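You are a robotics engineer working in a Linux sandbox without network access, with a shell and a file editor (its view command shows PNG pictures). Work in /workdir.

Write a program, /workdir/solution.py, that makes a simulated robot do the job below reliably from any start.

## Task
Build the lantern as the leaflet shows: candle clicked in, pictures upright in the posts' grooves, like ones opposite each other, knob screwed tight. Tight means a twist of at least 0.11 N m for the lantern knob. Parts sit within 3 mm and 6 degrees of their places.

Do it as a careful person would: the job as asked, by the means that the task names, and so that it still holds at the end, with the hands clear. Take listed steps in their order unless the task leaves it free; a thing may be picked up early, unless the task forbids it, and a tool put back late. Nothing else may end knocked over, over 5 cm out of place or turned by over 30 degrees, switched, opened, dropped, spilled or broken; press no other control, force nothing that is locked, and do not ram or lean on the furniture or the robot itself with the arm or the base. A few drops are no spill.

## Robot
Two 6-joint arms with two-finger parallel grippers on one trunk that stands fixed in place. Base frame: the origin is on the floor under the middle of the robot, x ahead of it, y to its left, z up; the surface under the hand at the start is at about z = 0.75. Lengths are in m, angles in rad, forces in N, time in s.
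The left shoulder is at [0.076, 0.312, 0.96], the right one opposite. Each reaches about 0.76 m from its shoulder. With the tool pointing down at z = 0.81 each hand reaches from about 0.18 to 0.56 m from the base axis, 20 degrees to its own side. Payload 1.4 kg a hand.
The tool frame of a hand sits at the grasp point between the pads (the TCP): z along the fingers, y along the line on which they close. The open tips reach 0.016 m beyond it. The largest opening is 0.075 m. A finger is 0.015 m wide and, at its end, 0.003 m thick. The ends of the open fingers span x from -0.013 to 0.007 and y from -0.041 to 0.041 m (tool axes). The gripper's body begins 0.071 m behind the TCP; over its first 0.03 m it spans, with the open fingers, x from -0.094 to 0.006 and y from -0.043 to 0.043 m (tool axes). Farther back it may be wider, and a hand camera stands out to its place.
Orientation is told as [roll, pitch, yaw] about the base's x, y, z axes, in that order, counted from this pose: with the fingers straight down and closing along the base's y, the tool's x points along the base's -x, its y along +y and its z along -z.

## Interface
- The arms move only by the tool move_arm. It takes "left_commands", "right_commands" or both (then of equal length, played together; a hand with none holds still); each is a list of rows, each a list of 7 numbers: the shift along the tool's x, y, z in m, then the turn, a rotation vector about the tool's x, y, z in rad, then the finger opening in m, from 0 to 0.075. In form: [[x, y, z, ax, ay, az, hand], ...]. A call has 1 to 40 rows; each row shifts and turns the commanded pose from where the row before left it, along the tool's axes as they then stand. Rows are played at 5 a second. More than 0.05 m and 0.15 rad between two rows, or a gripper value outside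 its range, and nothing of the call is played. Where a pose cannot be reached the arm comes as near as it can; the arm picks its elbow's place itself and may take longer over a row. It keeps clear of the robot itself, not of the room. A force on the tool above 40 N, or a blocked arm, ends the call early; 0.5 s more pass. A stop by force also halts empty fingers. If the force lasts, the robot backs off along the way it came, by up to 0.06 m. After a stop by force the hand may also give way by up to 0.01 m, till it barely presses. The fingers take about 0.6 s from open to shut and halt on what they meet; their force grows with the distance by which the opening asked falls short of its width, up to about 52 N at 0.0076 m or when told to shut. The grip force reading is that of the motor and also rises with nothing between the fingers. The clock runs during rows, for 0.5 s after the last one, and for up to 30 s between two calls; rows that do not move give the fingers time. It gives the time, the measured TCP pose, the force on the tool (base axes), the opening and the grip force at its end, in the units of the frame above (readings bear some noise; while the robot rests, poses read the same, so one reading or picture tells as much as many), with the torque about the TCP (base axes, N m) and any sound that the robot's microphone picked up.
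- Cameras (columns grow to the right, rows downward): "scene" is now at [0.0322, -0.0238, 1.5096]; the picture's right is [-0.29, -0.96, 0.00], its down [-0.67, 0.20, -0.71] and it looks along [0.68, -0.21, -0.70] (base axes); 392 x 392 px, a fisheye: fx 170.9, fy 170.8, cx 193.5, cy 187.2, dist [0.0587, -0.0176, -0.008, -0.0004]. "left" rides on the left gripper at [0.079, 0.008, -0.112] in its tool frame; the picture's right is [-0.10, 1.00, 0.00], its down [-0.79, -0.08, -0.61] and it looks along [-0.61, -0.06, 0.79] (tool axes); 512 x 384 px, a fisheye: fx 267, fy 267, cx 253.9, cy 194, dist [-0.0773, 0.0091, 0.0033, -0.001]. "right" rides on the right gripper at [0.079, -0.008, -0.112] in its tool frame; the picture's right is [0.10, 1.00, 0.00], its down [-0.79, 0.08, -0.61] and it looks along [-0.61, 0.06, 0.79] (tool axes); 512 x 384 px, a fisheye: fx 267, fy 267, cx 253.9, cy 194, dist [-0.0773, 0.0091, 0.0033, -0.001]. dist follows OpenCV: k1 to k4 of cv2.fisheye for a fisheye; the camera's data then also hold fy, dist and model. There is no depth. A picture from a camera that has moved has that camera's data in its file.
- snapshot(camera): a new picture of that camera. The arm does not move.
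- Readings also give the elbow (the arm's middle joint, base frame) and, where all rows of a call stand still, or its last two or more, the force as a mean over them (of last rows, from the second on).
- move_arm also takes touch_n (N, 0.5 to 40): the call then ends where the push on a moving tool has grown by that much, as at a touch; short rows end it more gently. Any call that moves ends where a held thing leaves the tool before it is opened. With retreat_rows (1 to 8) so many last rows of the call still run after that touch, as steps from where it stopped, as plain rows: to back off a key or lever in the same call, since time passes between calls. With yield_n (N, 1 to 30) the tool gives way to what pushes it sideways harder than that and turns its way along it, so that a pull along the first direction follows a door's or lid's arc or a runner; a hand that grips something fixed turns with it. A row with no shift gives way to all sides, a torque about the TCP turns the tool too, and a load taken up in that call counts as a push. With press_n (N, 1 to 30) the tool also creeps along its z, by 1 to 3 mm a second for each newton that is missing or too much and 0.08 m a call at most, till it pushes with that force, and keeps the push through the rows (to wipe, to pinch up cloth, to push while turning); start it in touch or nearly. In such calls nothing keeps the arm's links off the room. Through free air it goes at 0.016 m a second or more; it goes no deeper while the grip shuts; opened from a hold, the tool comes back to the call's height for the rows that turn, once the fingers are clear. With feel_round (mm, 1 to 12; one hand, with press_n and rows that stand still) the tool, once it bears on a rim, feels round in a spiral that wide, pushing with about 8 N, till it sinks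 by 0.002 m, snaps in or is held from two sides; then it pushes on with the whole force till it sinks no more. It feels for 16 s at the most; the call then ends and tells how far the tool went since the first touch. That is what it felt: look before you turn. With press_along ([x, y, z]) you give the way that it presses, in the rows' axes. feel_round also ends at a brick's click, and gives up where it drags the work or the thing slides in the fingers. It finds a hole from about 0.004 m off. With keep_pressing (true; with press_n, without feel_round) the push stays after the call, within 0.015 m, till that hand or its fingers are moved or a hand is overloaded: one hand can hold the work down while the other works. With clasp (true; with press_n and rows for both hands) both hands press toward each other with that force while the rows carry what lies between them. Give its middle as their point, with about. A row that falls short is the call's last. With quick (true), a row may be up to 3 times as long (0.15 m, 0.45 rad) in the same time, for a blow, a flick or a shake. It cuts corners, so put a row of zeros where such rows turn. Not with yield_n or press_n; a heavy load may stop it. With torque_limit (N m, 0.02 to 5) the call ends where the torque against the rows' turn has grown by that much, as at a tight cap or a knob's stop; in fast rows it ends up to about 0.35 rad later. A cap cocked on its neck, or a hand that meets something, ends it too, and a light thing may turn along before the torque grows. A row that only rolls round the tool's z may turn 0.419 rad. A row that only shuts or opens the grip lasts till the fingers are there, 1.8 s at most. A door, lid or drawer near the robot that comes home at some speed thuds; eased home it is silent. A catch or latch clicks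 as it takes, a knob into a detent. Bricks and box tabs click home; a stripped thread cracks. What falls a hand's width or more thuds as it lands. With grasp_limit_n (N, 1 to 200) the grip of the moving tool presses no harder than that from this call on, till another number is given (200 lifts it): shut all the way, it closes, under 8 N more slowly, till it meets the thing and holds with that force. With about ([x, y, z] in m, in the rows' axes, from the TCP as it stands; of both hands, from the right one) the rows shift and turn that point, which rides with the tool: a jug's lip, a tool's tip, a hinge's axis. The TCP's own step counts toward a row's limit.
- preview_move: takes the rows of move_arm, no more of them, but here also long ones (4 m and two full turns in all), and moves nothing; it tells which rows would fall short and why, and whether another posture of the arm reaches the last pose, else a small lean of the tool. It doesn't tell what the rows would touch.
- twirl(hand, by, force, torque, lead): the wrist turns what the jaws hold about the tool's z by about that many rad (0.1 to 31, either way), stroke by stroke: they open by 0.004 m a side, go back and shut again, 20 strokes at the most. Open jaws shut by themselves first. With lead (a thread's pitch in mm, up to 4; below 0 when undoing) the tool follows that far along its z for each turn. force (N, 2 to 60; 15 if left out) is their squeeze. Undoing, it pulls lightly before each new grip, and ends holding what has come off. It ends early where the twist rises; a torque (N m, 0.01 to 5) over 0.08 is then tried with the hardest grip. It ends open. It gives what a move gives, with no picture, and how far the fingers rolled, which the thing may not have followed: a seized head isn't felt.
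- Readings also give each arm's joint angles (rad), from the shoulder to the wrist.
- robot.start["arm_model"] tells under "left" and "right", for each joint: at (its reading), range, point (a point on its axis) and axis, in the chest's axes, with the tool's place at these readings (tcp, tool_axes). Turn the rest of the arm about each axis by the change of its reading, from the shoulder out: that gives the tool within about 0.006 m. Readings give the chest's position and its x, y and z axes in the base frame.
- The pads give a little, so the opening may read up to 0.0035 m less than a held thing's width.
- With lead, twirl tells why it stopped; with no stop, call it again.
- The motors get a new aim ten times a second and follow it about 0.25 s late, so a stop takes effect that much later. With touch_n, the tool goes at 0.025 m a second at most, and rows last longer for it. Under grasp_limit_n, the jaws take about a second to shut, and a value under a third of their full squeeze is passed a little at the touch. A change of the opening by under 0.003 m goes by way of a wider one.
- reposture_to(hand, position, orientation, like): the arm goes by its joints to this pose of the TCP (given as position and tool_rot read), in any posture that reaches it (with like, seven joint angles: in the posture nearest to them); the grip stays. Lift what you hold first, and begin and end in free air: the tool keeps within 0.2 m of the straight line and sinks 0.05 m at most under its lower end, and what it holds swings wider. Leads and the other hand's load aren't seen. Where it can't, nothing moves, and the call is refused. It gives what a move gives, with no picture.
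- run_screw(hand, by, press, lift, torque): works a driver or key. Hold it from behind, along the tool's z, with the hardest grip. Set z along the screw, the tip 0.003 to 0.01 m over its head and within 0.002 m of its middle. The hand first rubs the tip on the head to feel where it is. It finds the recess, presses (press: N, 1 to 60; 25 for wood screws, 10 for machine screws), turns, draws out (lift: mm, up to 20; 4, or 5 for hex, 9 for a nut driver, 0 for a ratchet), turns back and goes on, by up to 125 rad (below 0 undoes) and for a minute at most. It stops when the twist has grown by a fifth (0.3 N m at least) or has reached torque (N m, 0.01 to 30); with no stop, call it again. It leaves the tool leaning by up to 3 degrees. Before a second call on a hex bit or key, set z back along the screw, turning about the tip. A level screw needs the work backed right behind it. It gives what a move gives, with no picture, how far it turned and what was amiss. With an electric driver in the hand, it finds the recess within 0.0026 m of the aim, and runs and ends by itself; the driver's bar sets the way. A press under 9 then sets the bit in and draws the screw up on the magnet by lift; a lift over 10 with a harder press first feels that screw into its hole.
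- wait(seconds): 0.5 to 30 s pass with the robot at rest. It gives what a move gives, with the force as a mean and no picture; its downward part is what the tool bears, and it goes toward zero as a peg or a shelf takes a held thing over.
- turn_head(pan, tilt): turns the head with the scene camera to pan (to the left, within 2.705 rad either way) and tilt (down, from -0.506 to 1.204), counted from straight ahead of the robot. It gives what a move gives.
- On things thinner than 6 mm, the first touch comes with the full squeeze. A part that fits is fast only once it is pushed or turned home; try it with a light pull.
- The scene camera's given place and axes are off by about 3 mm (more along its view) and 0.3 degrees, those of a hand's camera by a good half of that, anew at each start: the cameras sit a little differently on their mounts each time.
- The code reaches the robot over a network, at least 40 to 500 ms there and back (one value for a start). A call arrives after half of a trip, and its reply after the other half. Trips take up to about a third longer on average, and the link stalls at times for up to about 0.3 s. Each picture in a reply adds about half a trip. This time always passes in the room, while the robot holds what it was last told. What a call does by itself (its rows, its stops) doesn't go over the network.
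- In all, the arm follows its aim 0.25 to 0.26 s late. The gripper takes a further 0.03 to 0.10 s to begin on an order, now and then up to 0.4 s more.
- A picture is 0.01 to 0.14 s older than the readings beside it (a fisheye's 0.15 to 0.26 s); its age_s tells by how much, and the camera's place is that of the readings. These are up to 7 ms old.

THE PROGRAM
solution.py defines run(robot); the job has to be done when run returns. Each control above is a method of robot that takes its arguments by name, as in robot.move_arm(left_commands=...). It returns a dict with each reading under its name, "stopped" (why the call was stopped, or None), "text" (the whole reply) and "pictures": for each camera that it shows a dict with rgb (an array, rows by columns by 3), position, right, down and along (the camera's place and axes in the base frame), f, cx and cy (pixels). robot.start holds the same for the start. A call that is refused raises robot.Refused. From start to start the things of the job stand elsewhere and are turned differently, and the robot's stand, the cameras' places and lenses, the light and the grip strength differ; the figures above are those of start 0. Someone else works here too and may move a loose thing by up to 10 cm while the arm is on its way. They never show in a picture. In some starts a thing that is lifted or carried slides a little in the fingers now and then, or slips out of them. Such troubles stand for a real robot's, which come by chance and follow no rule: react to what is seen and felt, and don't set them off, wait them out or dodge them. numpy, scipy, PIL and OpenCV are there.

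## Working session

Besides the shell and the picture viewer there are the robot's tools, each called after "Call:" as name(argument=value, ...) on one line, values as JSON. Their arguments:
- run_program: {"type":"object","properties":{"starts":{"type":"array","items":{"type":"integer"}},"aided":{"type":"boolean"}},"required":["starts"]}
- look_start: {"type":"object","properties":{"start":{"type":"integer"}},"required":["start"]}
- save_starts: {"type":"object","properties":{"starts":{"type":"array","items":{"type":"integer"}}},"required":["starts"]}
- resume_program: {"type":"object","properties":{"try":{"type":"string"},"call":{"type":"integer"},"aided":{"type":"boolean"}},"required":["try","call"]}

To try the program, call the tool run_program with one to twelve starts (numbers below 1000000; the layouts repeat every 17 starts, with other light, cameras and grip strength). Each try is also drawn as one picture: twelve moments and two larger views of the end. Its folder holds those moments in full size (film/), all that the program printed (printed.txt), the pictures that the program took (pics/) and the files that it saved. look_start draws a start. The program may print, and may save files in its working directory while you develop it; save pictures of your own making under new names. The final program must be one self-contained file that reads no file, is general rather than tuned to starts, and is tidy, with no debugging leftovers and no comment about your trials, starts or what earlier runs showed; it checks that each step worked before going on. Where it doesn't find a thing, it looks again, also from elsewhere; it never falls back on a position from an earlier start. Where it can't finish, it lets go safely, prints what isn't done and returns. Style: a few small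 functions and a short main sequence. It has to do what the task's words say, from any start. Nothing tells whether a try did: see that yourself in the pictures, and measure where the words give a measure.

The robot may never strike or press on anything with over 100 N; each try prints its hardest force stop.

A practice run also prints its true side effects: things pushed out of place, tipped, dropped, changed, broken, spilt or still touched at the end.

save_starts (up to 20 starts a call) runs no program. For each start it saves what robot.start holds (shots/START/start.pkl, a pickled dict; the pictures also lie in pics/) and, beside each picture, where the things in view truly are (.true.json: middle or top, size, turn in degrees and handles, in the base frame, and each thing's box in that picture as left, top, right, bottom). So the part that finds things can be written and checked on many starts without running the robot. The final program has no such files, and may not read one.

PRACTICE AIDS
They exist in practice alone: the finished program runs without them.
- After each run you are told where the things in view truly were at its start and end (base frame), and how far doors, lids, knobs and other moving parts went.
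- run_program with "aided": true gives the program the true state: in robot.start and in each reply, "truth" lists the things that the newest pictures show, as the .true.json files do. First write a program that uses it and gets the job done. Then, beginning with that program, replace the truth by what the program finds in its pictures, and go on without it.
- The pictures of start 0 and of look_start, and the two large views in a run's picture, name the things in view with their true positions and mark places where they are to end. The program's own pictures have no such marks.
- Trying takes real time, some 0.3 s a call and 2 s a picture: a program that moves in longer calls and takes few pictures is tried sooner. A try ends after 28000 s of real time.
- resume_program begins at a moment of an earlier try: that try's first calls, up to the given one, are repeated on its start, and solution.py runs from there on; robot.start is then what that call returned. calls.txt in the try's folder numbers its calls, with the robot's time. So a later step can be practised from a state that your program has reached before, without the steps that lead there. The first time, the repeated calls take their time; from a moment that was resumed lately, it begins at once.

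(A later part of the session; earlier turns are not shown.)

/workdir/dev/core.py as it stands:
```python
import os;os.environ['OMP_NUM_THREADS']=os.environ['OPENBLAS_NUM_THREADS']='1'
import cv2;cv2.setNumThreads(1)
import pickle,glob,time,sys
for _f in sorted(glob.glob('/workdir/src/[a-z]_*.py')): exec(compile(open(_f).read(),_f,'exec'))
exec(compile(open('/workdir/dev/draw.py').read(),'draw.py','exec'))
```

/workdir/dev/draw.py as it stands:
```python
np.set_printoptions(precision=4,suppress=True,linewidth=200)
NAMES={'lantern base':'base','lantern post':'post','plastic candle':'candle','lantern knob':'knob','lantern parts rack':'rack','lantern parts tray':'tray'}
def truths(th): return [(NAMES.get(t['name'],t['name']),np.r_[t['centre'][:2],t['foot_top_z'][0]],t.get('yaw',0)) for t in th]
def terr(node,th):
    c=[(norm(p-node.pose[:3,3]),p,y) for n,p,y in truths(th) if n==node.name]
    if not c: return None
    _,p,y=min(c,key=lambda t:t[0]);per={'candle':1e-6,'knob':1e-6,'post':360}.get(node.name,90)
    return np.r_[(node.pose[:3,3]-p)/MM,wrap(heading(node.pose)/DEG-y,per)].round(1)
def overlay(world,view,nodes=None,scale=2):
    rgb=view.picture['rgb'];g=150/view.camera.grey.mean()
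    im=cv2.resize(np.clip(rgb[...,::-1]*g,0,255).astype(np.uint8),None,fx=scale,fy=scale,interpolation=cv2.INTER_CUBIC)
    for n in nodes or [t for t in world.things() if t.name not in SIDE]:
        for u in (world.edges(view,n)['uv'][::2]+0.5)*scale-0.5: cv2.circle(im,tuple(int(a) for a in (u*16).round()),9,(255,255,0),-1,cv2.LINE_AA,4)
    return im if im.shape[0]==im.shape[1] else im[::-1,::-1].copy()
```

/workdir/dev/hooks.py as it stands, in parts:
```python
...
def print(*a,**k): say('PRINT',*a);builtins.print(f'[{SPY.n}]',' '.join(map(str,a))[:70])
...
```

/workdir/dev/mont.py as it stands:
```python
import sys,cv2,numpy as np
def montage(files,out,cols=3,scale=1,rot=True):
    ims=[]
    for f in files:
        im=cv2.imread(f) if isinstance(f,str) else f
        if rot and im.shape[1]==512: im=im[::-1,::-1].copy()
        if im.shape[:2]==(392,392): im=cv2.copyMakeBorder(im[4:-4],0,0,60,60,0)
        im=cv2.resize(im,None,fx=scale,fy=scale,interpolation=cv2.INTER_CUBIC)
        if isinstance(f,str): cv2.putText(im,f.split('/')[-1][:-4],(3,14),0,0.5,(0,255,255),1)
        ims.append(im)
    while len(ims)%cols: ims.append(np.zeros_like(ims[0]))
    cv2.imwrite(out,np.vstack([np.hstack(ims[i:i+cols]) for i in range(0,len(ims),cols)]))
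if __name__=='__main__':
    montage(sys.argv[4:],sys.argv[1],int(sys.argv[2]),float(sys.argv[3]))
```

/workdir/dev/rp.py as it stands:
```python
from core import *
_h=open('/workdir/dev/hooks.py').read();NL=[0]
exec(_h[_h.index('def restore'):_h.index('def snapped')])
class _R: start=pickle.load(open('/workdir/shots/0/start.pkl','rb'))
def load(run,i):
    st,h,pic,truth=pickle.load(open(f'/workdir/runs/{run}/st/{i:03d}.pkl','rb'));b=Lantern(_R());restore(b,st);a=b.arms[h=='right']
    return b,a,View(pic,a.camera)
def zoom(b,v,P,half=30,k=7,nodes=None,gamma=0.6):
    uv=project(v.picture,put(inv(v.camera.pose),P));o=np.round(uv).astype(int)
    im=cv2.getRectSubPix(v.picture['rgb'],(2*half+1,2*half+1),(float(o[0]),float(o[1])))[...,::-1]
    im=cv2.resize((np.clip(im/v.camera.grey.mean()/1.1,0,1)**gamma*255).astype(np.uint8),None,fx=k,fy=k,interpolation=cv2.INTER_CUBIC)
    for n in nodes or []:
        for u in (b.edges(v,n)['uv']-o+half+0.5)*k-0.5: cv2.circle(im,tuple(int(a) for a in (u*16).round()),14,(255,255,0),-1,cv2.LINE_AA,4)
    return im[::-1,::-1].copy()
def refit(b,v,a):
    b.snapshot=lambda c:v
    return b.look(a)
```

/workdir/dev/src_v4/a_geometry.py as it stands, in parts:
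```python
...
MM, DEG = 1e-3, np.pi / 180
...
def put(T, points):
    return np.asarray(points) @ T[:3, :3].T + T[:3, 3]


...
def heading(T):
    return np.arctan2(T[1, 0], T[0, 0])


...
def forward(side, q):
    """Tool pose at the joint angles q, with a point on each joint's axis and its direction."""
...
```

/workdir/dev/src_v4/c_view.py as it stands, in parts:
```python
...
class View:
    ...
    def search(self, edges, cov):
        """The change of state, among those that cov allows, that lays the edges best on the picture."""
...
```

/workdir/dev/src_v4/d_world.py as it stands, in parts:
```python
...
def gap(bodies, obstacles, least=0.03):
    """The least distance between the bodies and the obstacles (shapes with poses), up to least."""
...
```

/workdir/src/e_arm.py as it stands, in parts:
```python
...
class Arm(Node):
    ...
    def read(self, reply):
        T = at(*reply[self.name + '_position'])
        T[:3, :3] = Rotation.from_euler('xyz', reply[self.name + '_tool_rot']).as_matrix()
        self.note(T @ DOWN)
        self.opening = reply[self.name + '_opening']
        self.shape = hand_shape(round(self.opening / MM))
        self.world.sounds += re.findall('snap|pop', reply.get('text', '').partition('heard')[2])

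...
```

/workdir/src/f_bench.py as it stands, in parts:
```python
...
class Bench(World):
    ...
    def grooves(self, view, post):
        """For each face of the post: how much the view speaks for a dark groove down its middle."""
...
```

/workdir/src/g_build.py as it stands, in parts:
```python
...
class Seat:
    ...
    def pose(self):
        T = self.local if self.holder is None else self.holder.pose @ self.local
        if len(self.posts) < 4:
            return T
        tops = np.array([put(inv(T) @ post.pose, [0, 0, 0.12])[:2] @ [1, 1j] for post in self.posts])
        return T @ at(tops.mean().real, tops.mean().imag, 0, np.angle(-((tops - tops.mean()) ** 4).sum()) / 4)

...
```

```bash
cd /workdir; grep "look\|START" runs/028_start49/log.txt | grep -B2 "START fish panel \(1\|9\|11\) False" | tail -11 | cut -c1-140; n=$(grep "look\|START" runs/028_start49/log.txt | grep -B2 "START fish panel 11 False" | head -1 | awk '{print $4}'); echo $n; python3 dev/mont.py dev/a.png 2 0.6 runs/028_start49/ov/$n.jpg runs/028_start49/ov/$((n+1)).jpg runs/028_start55/ov/149.jpg runs/028_start55/ov/150.jpg; cat > dev/t1.py <<E
from rp import *
np.set_printoptions(precision=2,suppress=True,linewidth=200)
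for run,ii in (('028_start49',($n,$n+1)),('028_start55',(144,149,151,153))):
  for i in ii:
    truth=pickle.load(open(f'/workdir/runs/{run}/st/{i:03d}.pkl','rb'))[3]
    print(i,[(t['name'][-7:],t['centre'],t['yaw'],t['tilt']) for t in truth if any(k in t['name'] for k in('post','panel','frame','base'))])
  b,a,v=load(run,i+1)
  for p in b.posts: print(p.pose[:3,3]*1000,put(p.pose,[0,0,0.12])*1000,heading(p.pose)/DEG)
E
python3 dev/t1.py
```

```text
[516 877s] look 171 right bas0.06! top0.47! pos0.47! pos0.12! pos0.73 fis0.96 fis0.91 fis0.90 blo0.73 kno0.03! can0.75
[517 877s] look 172 left pos0.84 pos0.86 pos0.75 pos0.72 fis0.70 fis0.79 blo0.49 blo0.78 kno1.08 can1.16
[517 877s]   START fish panel 1 False [ 1.76  2.29 82.9  -0.01 -1.16  1.25] 
--
[646 1098s] look 233 right bas0.07! top0.42! pos0.46! pos0.10! pos0.67 fis0.99 fis0.90 fis0.89 blo0.69 kno0.02! can0.68
[647 1098s] look 234 left pos0.94 pos0.83 pos0.78 pos0.91 fis0.72 fis0.77 blo0.61 blo0.73 kno1.08 can1.22
[647 1098s]   START fish panel 9 False [ 1.14  1.94 83.9  -0.05  0.2   0.79] 
--
[676 1152s] look 246 right top0.93 pos0.75 pos0.83 fis0.81 fis0.81 blo0.95
[677 1152s] look 247 left pos0.87 pos0.81 pos0.60 pos0.92 fis0.73 fis0.76 blo0.61 blo0.75 kno1.08 can1.23
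[677 1152s]   START fish panel 11 False [ 2.41  0.78 84.15 -0.33 -1.28  0.45] 
246
246 [('rn base', [0.281, -0.089, 0.765], -20.0, 0), ('rn post', [0.254, -0.028, 0.823], -20.0, 3), ('rn post', [0.222, -0.117, 0.823], -22.0, 0), ('rn post', [0.309, -0.149, 0.822], 70.0, 0), ('rn post', [0.34, -0.06, 0.823], 160.0, 2), ('m panel', [0.297, -0.044, 0.822], -21.0, 2), ('h panel', [0.324, -0.104, 0.822], -110.0, 0), ('m panel', [0.266, -0.133, 0.822], -20.0, 0), ('h panel', [0.237, -0.072, 0.906], -110.0, 0), ('p frame', [0.32, -0.318, 0.798], -89.0, 0)]
247 [('rn base', [0.281, -0.089, 0.765], -20.0, 0), ('rn post', [0.254, -0.028, 0.823], -20.0, 3), ('rn post', [0.222, -0.117, 0.823], -22.0, 0), ('rn post', [0.309, -0.149, 0.822], 70.0, 0), ('rn post', [0.34, -0.06, 0.823], 160.0, 2), ('m panel', [0.297, -0.044, 0.822], -21.0, 2), ('h panel', [0.324, -0.104, 0.822], -110.0, 0), ('m panel', [0.266, -0.133, 0.822], -20.0, 0), ('h panel', [0.237, -0.072, 0.906], -110.0, 0), ('p frame', [0.32, -0.318, 0.798], -89.0, 0)]
[ 303.12 -148.21  762.37] [ 304.73 -148.28  882.36] 73.49572128008013
[335.01 -61.45 760.69] [336.63 -59.64 880.66] 160.13857546942464
[247.59 -28.84 762.9 ] [248.86 -28.92 882.89] -109.39886615323931
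[ 215.49 -117.21  762.78] [ 217.15 -116.85  882.77] -18.43996034311632
144 [('rn base', [0.449, 0.041, 0.765], -80.0, 0), ('rn post', [0.395, 0.078, 0.822], -80.0, 0), ('rn post', [0.503, 0.004, 0.822], 100.0, 0), ('rn post', [0.412, -0.013, 0.822], 10.0, 0), ('rn post', [0.486, 0.094, 0.822], -173.0, 0), ('m panel', [0.44, 0.086, 0.822], 11.0, 0), ('h panel', [0.403, 0.033, 0.822], -80.0, 0), ('m panel', [0.456, -0.005, 0.822], 10.0, 0), ('h panel', [0.494, 0.049, 0.822], -79.0, 0), ('p frame', [0.316, -0.199, 0.822], -91.0, 1)]
149 [('rn base', [0.449, 0.041, 0.765], -80.0, 0), ('rn post', [0.395, 0.078, 0.822], -80.0, 0), ('rn post', [0.503, 0.004, 0.822], 100.0, 0), ('rn post', [0.412, -0.013, 0.823], 10.0, 0), ('rn post', [0.486, 0.094, 0.822], -172.0, 0), ('m panel', [0.44, 0.086, 0.822], 11.0, 0), ('h panel', [0.403, 0.033, 0.822], -80.0, 0), ('m panel', [0.456, -0.005, 0.822], 10.0, 0), ('h panel', [0.494, 0.049, 0.822], -79.0, 0), ('p frame', [0.449, 0.041, 0.927], -170.0, 0)]
151 [('rn base', [0.449, 0.041, 0.765], -80.0, 0), ('rn post', [0.395, 0.078, 0.822], -80.0, 0), ('rn post', [0.503, 0.004, 0.822], 100.0, 0), ('rn post', [0.412, -0.013, 0.822], 10.0, 0), ('rn post', [0.486, 0.094, 0.822], -172.0, 0), ('m panel', [0.44, 0.086, 0.822], 11.0, 0), ('h panel', [0.403, 0.033, 0.822], -80.0, 0), ('m panel', [0.456, -0.005, 0.822], 10.0, 0), ('h panel', [0.494, 0.049, 0.822], -79.0, 0), ('p frame', [0.449, 0.04, 0.929], -170.0, 0)]
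153 [('rn base', [0.449, 0.041, 0.765], -80.0, 0), ('rn post', [0.396, 0.078, 0.822], -80.0, 0), ('rn post', [0.503, 0.004, 0.822], 100.0, 0), ('rn post', [0.412, -0.013, 0.822], 10.0, 0), ('rn post', [0.486, 0.094, 0.822], -170.0, 0), ('m panel', [0.44, 0.087, 0.822], 10.0, 0), ('h panel', [0.404, 0.033, 0.822], -80.0, 0), ('m panel', [0.458, -0.004, 0.822], 10.0, 0), ('h panel', [0.494, 0.05, 0.822], -80.0, 0), ('p frame', [0.454, 0.041, 0.93], -170.0, 1)]
[418.99 -11.33 760.01] [420.34 -11.13 880.01] 9.537409849454676
[510.27   6.68 758.64] [511.68   5.51 878.63] 101.1070990106915
[493.77  96.95 759.38] [495.45  96.45 879.37] -173.7031638937933
[402.59  80.46 760.75] [403.87  80.35 880.75] -79.82013900689638
```

View /workdir/dev/a.png

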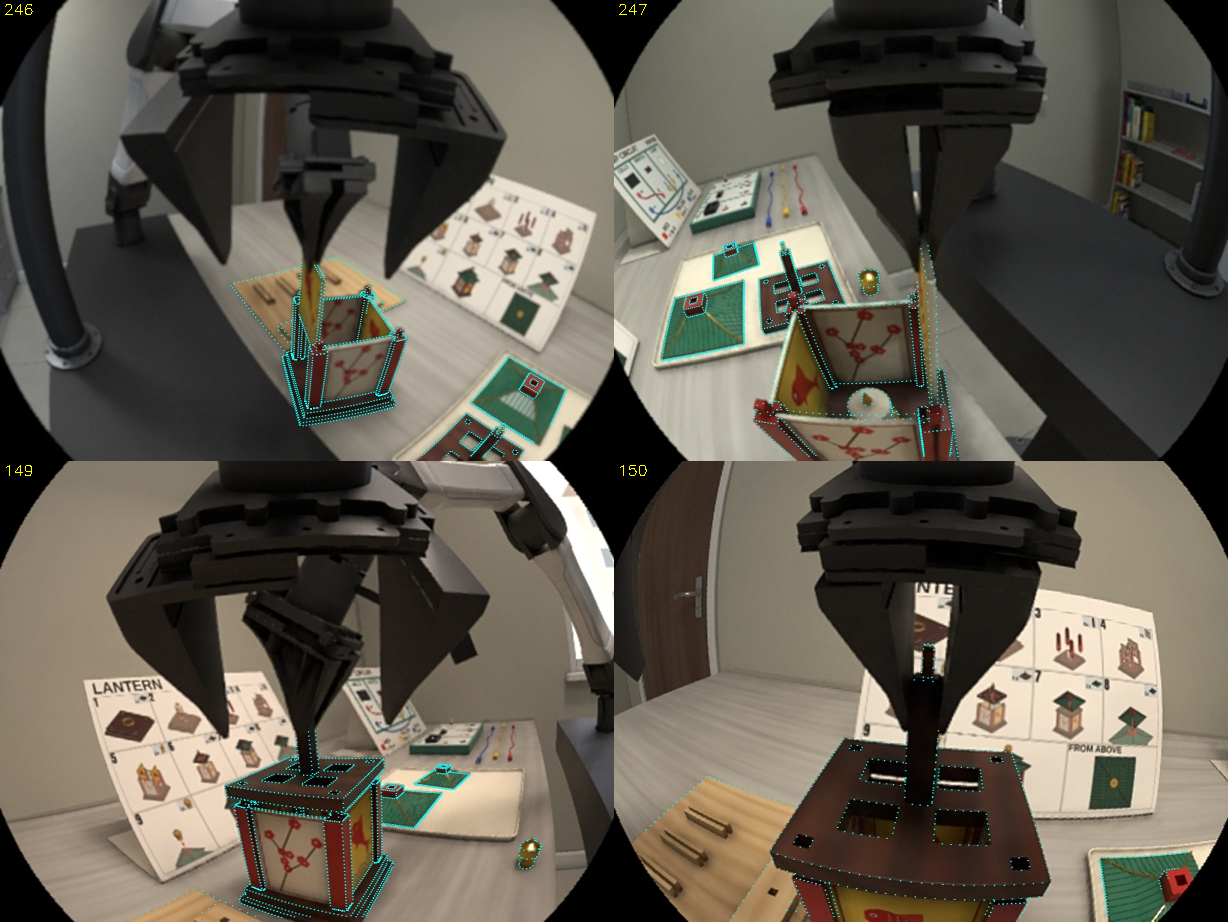

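```bash
cd /workdir; grep "rack [0-9]" runs/028*/log.txt | cut -c10-100; cat > dev/t1.py <<E
from rp import *
np.set_printoptions(precision=3,suppress=True,linewidth=200)
for i in (255,257):
  b,a,v=load('028_start44',i)
  L,R=b.arms
  print(gap([(L.shape,L.pose)],[(R.shape,R.pose)],0.2))
  for x in b.arms: T,P,A=forward(x.side,x.q);print(x.q,'\n',P[2:5].tolist().__repr__()[:0],P[2],P[3],P[4],T[:3,3],x.camera.pose[:3,3])
E
python3 dev/t1.py; grep -h "would meet" runs/*/log.txt | cut -c1-20,100-200 | head -20; grep -l "would meet" runs/*/log.txt; python3 - <<'E'
import glob,re,collections
d=collections.defaultdict(list)
for f in sorted(glob.glob('/workdir/runs/02[78]*/log.txt')):
    n=0
    for l in open(f):
        m=re.search(r'START (\D+) \d+ (\w+)',l)
        if m: n+=1;name=m[1]
        if 'INSERTED' in l or 'THREAD' in l: d[name].append(n);n=0
for k,v in d.items(): print(k,sorted(collections.Counter(v).items()))
E
```

```text
start40/log.txt:[40 102s] rack 10 [-92, 88, -2, 178] ['blos', 'fish', 'fish', 'blos']
start42/log.txt:[39 95s] rack 10 [-92, 88, -2, 178] ['blos', 'fish', 'fish', 'blos']
start43/log.txt:[40 82s] rack 10 [-91, 89, -1, 179] ['blos', 'fish', 'fish', 'blos']
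start44/log.txt:[40 95s] rack 10 [-87, 93, 3, -177] ['blos', 'fish', 'fish', 'blos']
start45/log.txt:[39 88s] rack 10 [-90, 90, 0, 180] ['blos', 'fish', 'fish', 'blos']
start47/log.txt:[40 85s] rack 10 [-88, 92, 2, -178] ['blos', 'fish', 'fish', 'blos']
start49/log.txt:[40 90s] rack 10 [-179, 91, 1, -179] ['blos', 'fish', 'fish', 'blos']
start50/log.txt:[34 82s] rack 8 [-87, 93, 3, -177] ['blos', 'fish', 'fish', 'blos']
start51/log.txt:[40 95s] rack 10 [-90, 90, 0, -180] ['blos', 'fish', 'fish', 'blos']
start52/log.txt:[41 96s] rack 10 [-90, 90, 0, 180] ['blos', 'fish', 'fish', 'blos']
start55/log.txt:[34 76s] rack 8 [-83, 97, 7, -173] ['blos', 'fish', 'fish', 'blos']
start58/log.txt:[41 100s] rack 10 [-90, 90, 0, 180] ['blos', 'fish', 'fish', 'blos']
0.055065570616154046
[0.897 0.507 1.051 1.444 2.055 1.526] 
  [0.153 0.184 1.191] [ 0.305 -0.007  1.254] [ 0.311 -0.015  1.181] [ 0.355 -0.007  1.014] [ 0.26  -0.054  1.069]
[ 0.308  0.007  1.583  0.925  1.265 -0.407] 
  [ 0.081 -0.293  1.224] [ 0.315 -0.219  1.279] [ 0.357 -0.206  1.219] [ 0.407 -0.155  1.063] [ 0.319 -0.254  1.108]
0.05627006421827051
[0.899 0.506 1.05  1.446 2.055 1.528] 
  [0.152 0.184 1.191] [ 0.304 -0.007  1.255] [ 0.31  -0.015  1.181] [ 0.354 -0.008  1.015] [ 0.258 -0.055  1.07 ]
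[ 0.309  0.01   1.578  0.927  1.27  -0.406] 
  [ 0.082 -0.293  1.224] [ 0.316 -0.218  1.28 ] [ 0.357 -0.205  1.22 ] [ 0.408 -0.155  1.063] [ 0.32  -0.254  1.109]
[220 401s]    STOP mow 5: the arm would meet the other arm; short by 0.003 m and 0.0 rad) left joints allow a turn about 
[297 562s]    STOP mow 1: the arm would meet the robot's body; short by 0.0 m and 0.0 rad) 
[297 562s] FEEL 2 3 [321.21  38.1 ] left hand out of reach, approached as far as the arm can: row 1 (row 1: the arm would
[312 594s]    STOP mow 1: the arm would meet the other arm; short by 0.006 m and 0.017 rad) 
[772 1381s]    STOP (row 5: the arm would meet the robot's body; short by 0.009 m and 0.0 rad) 
[92 176s]    STOP moow 5: the arm would meet the robot's body; short by 0.015 m and 0.052 rad) heard: snap
[153 318s]    STOP mrow 4: the arm would meet the robot's body; short by 0.008 m and 0.035 rad) 
[125 242s]    STOP mrow 4: the arm would meet the robot's body; short by 0.013 m and 0.052 rad) 
[734 1367s]    STOP (row 36: the arm would meet the other arm; short by 0.013 m and 0.0 rad) 
[742 1377s]    STOP row 1: the arm would meet the other arm; short by 0.009 m and 0.0 rad) 
[747 1382s]    STOP row 1: the arm would meet the other arm; short by 0.007 m and 0.017 rad) 
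[752 1388s]    STOP row 1: the arm would meet the other arm; short by 0.01 m and 0.017 rad) 
[757 1393s]    STOP row 1: the arm would meet the other arm; short by 0.012 m and 0.017 rad) 
runs/015_start1/log.txt
runs/018_start1/log.txt
runs/021_start8/log.txt
runs/026_start19/log.txt
runs/027_start29/log.txt
runs/027_start36/log.txt
runs/028_start44/log.txt
candle [(1, 20), (2, 1), (4, 1)]
post [(1, 62), (2, 12), (3, 2), (4, 3), (5, 1), (9, 1)]
blossom panel [(1, 31), (2, 5), (3, 3), (6, 1)]
fish panel [(1, 20), (2, 8), (3, 4), (4, 3), (8, 1), (12, 1)]
top frame [(1, 14), (2, 1), (4, 1)]
large roof [(1, 16)]
small roof [(1, 15), (2, 1)]
knob [(1, 11), (2, 3), (12, 1)]
```

```bash
cd /workdir; cat > dev/t2.py <<E
from rp import *
import re,sys
np.set_printoptions(precision=1,suppress=True,linewidth=200)
for run in sys.argv[1:]:
  n=int(re.search(r'\] rack (\d+)',open(f'/workdir/runs/{run}/log.txt').read())[1]);tot=0
  for i in range(4,n+1):
    b,a,v=load(run,i);v=refit(b,v,a)
    d=np.array([np.fromiter(b.grooves(v,p),float)*bool(v.seen.get(p)) for p in b.posts]);tot=tot+d
    if len(sys.argv)==2: print(i,d.tolist().__repr__()[:0],*d,[int(bool(v.seen.get(p))) for p in b.posts],(a.camera.pose[:3,3]-b.posts[0].pose[:3,3])*100)
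  t=tot+np.roll(tot,-1,axis=1);print(run,*tot,t.argmax(1),np.diff(np.sort(t))[:,-1])
E
python3 dev/t2.py 028_start49; python3 dev/t2.py 028_start40 028_start42 028_start43 028_start44 028_start45 028_start47 028_start52 028_start58 027_start32;  python3 dev/mont.py dev/a.png 3 0.5 runs/028_start49/ov/00[4-9].jpg
```

```text
4  [ 0.  -4.4 -0.   0. ] [0.  0.  7.8 0. ] [ 0.  -0.  -3.4  0. ] [ 0. -0.  3.  0.] [1, 1, 1, 1] [-1.9  3.2 25.1]
5  [0. 0. 0. 0.] [-0.   3.6  0.   0. ] [ 0.   7.9 -0.   0. ] [ 0.  -4.1  8.   0. ] [0, 1, 1, 1] [ 6.2  7.5 22.6]
6  [-0.  -4.9  0.   0. ] [-0.  8.  0.  0.] [ 0.  8. -0.  0.] [ 0.  -5.8  0.   0. ] [1, 1, 1, 1] [ 6.9 17.6 18.4]
7  [ 0.  -4.2 -0.   0. ] [0. 0. 8. 0.] [ 0.  -0.  -3.6  0. ] [ 0. -0.  3.  0.] [1, 1, 1, 1] [-2.   3.4 25.1]
8  [-0.  -0.8  0.   0. ] [0. 8. 8. 0.] [ 0.   0.  -4.4  0. ] [ 0. -0.  8.  0.] [1, 1, 1, 1] [ 1.1  4.8 24. ]
9  [0. 0. 0. 0.] [0. 0. 0. 0.] [ 0.   7.6 -4.7  0. ] [ 0. -0.  8.  0.] [0, 1, 1, 1] [ 4.2  5.6 22.8]
10  [-0. -4.  0.  0.] [ 0.  8. -0.  0.] [ 0.   6.8 -0.   0. ] [ 0.  -5.5  0.   0. ] [1, 1, 1, 1] [ 3.8 17.3 18. ]
028_start49 [  0.  -18.3   0.    0. ] [ 0.  27.6 23.8  0. ] [  0.   30.2 -16.3   0. ] [  0.  -15.5  30.    0. ] [2 1 0 2] [ 0.  23.8 16.3 15.5]
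028_start40 [  0.   -9.9 -10.4   0. ] [ 0.  16.6 14.4  0. ] [  0.   23.  -16.3   0. ] [ 0.  -8.3 13.   0. ] [3 1 0 2] [ 9.9 14.4 16.3  8.3]
028_start42 [ 0.  -9.3 -9.1  0. ] [ 0.  17.8 17.2  0. ] [  0.   23.2 -14.1   0. ] [ 0.  -5.8 18.2  0. ] [3 1 0 2] [ 9.1 17.2 14.1  5.8]
028_start43 [  0.  -13.9  -9.6   0. ] [ 0.  29.1 17.3  0. ] [  0.   20.8 -16.7   0. ] [ 0.  -8.4 38.6  0. ] [3 1 0 2] [ 9.6 17.3 16.7  8.4]
028_start44 [  0.  -15.5 -10.    0. ] [ 0.  29.8 18.   0. ] [  0.   21.  -14.5   0. ] [ 0.  -9.8 38.8  0. ] [3 1 0 2] [10.  18.  14.5  9.8]
028_start45 [  0.  -13.9 -10.    0. ] [ 0.  19.8 18.   0. ] [  0.   23.4 -13.    0. ] [ 0.  -7.  26.6  0. ] [3 1 0 2] [10. 18. 13.  7.]
028_start47 [  0.  -21.4  -9.7   0. ] [ 0.  26.4 16.   0. ] [  0.   30.8 -20.2   0. ] [ 0.  -7.3 36.2  0. ] [3 1 0 2] [ 9.7 16.  20.2  7.3]
028_start52 [  0.  -14.1  -4.9   0. ] [ 0.  26.8 23.8  0. ] [  0.   29.4 -15.    0. ] [  0.  -12.3  38.8   0. ] [3 1 0 2] [ 4.9 23.8 15.  12.3]
028_start58 [  0.  -13.1  -9.9   0. ] [ 0.  15.2 21.   0. ] [  0.   22.8 -16.5   0. ] [ 0.  -6.6 27.1  0. ] [3 1 0 2] [ 9.9 15.2 16.5  6.6]
027_start32 [  0.  -18.4  -9.7   0. ] [ 0.  17.6 24.   0. ] [  0.   28.9 -14.5   0. ] [ 0.  -8.4 34.   0. ] [3 1 0 2] [ 9.7 17.6 14.5  8.4]
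```

View /workdir/dev/a.png

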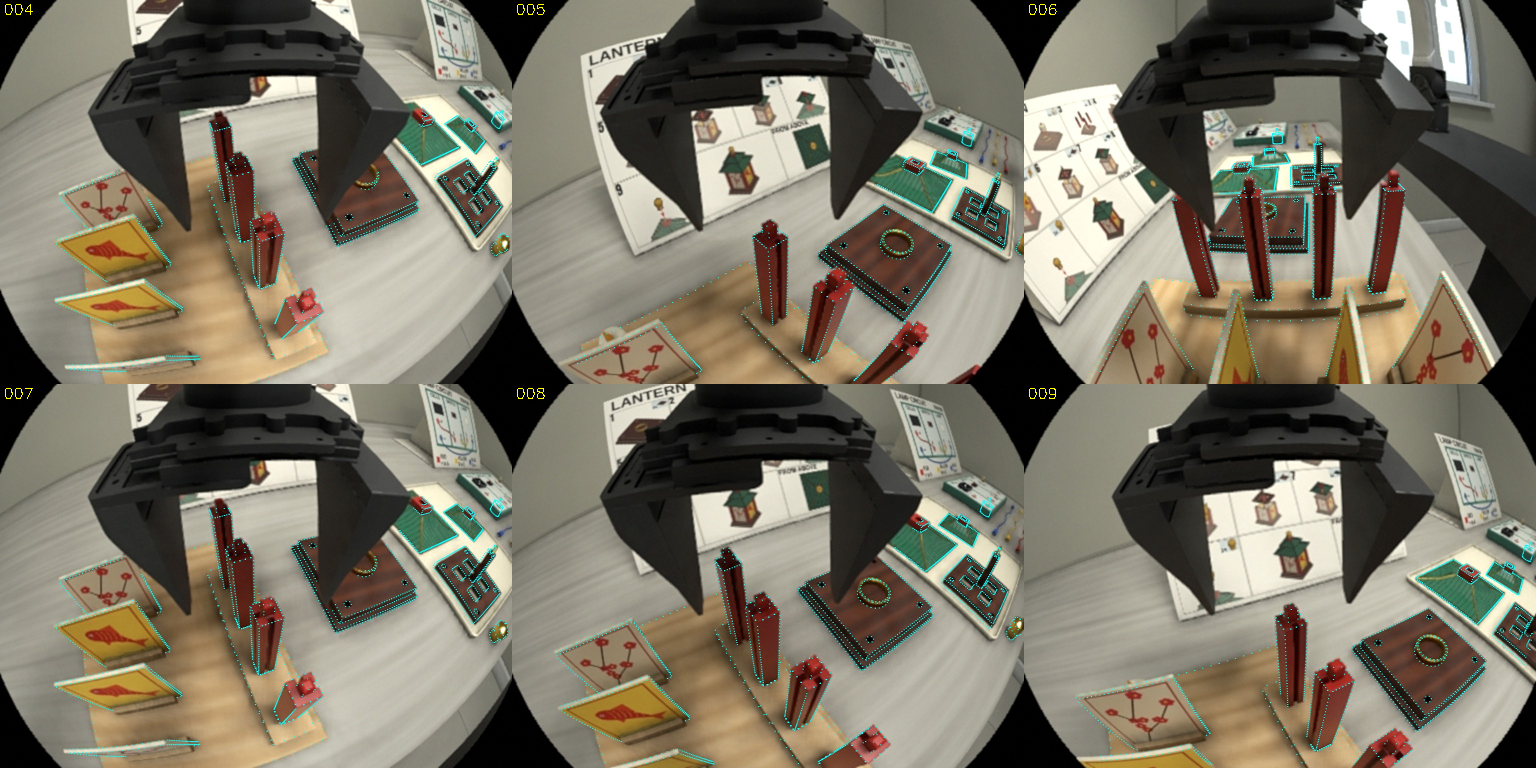

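```bash
cd /workdir; cat dev/dry.py; cat dev/core.py | head -20
```

```text
from core import *
import json
class Refused(Exception): pass
class Fake:
    Refused=Refused
    def turn_head(s,**k): pass
def layout(s):
    th=[]
    for f in glob.glob(f'shots/{s}/pics/*.true.json'): th+=json.load(open(f))['things']
    T={}
    for n,p,y in truths(th): T.setdefault(n,{})[tuple(p)]=y
    if 'knob' not in T: T['knob']={(0.724,-0.375,0.75):0}
    P=sorted(T['post'].items());d=np.subtract(P[3][0],P[0][0]);yaw=np.arctan2(d[1],d[0])
    return T,at(*P[0][0][:2],TABLE,yaw)@at(0.1,0.085),[y for _,y in P]
class Dry(Lantern):
    def look(s,arm):
        v=type('V',(),{})();v.seen={t:True for t in s.things()};s.looks+=1;return v
    def plan(s,part,pose):
        r=super().plan(part,pose);s.last=r;return r
    def take(s,part,seat):
        p=part.pose;super().take(part,seat);c,arm,g,l,_=s.last;z=(p@l)[:3,2];y=lambda T:round(heading(T@DOWN)/DEG-0)
        print(f' {part.name[:5]}:{arm.name[0]}{c:.1f} t{np.arccos(-g[2,2])/DEG:.0f} {y(p@g)}>{y(seat.pose@g)}',end='')
    def recover(s,part,seat): raise Failed('give up')
    def stroke(s,arm,holds,*a):
        r=super().stroke(arm,holds,*a);s.st=f'{len(r)*10-10}t{np.arccos(-r[0][2,2])/DEG:.0f}';return r
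    def start_thread(s,k,seat):
        s.stroke(k.parent,[seat.over(k,8)],0.02);print(' first',s.st,end='');m=seat.miss;seat.miss=lambda p:np.zeros(3);return super().start_thread(k,seat)
    def tighten(s,k,seat): super().tighten(k,seat);print(' then',s.st,end='')
    def push_home(s,part,seat,k): s.sounds=['snap'];super().push_home(part,seat,k);return True
    def in_grooves(s,part,seat): super().in_grooves(part,seat);return True
    def face(s,arm,point,*a,**k):
        v=super().face(arm,point,*a,**k);print(f'/{norm(arm.camera.pose[:3,3]-point)*100:.0f}',end='');return v
def patch(a):
    a.stalled=True
    def play(aims,rest=1,**o):
        if len(aims): a.aim=aims[-1]
    def move(path,free=True,**o): a.q=path[-1];a.weight=a.load(a.q);a.opening=a.grip or a.opening;a.shape=hand_shape(round(a.opening/MM))
    def fingers(o,limit=0):
        a.grip=o;a.opening=o or a.opening-(22 if a.opening!=0.045 else 17)*MM
    a.play,a.move,a.fingers=play,move,fingers;a.press=lambda p,*st,**o:move([a.joints_for(st[-1][0])]);a.settle=lambda T,*k,**o:move([a.joints_for(T)]);a.sync=lambda:0
for s in map(int,sys.argv[1:]):
    rb=Fake();rb.start=pickle.load(open(f'shots/{s}/start.pkl','rb'));b=Dry(rb);b.looks=0;T,R,yaws=layout(s);t0=time.time()
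    for a in b.arms: patch(a);b.park(a);a.sighted=True
    Z=spread(0,0,0,0,0,0);b.rack.set(None,R,Z);b.edge=R[0,3]-0.21;b.leaflet.set(None,at(*R[:3,3]),Z)
    for i,(post,panel) in enumerate(zip(b.posts,b.panels)):
        post.set(b.rack,at(0.052*i-0.1,-0.085,0.008,yaws[i]*DEG-heading(R)),Z);panel.set(b.rack,at(0.052*i-0.102,0.04,0.006,np.pi/2),Z)
    for p in(b.base,b.frame,b.large,b.small,b.knob,b.candle):
        (q,y),=list(T[p.name].items())[:1];p.set(None,at(*q,y*DEG),Z)
    print(s,end=':')
    try:
        b.place_base();print(' @',b.base.pose[:2,3].round(2),round(wrap(heading(b.base.pose)/DEG,90)),round(b.awkwardness(b.base.pose),1),end='')
        b.insert_candle();b.insert_posts();b.insert_panels();b.put_on_top();b.screw_knob();b.clear_hands()
    except Failed as e: print('  FAILED',e,end='')
    print(f' [{time.time()-t0:.0f}s {b.looks}]',flush=True)
import os;os.environ['OMP_NUM_THREADS']=os.environ['OPENBLAS_NUM_THREADS']='1'
import cv2;cv2.setNumThreads(1)
import pickle,glob,time,sys
for _f in sorted(glob.glob('/workdir/src/[a-z]_*.py')): exec(compile(open(_f).read(),_f,'exec'))
exec(compile(open('/workdir/dev/draw.py').read(),'draw.py','exec'))
```

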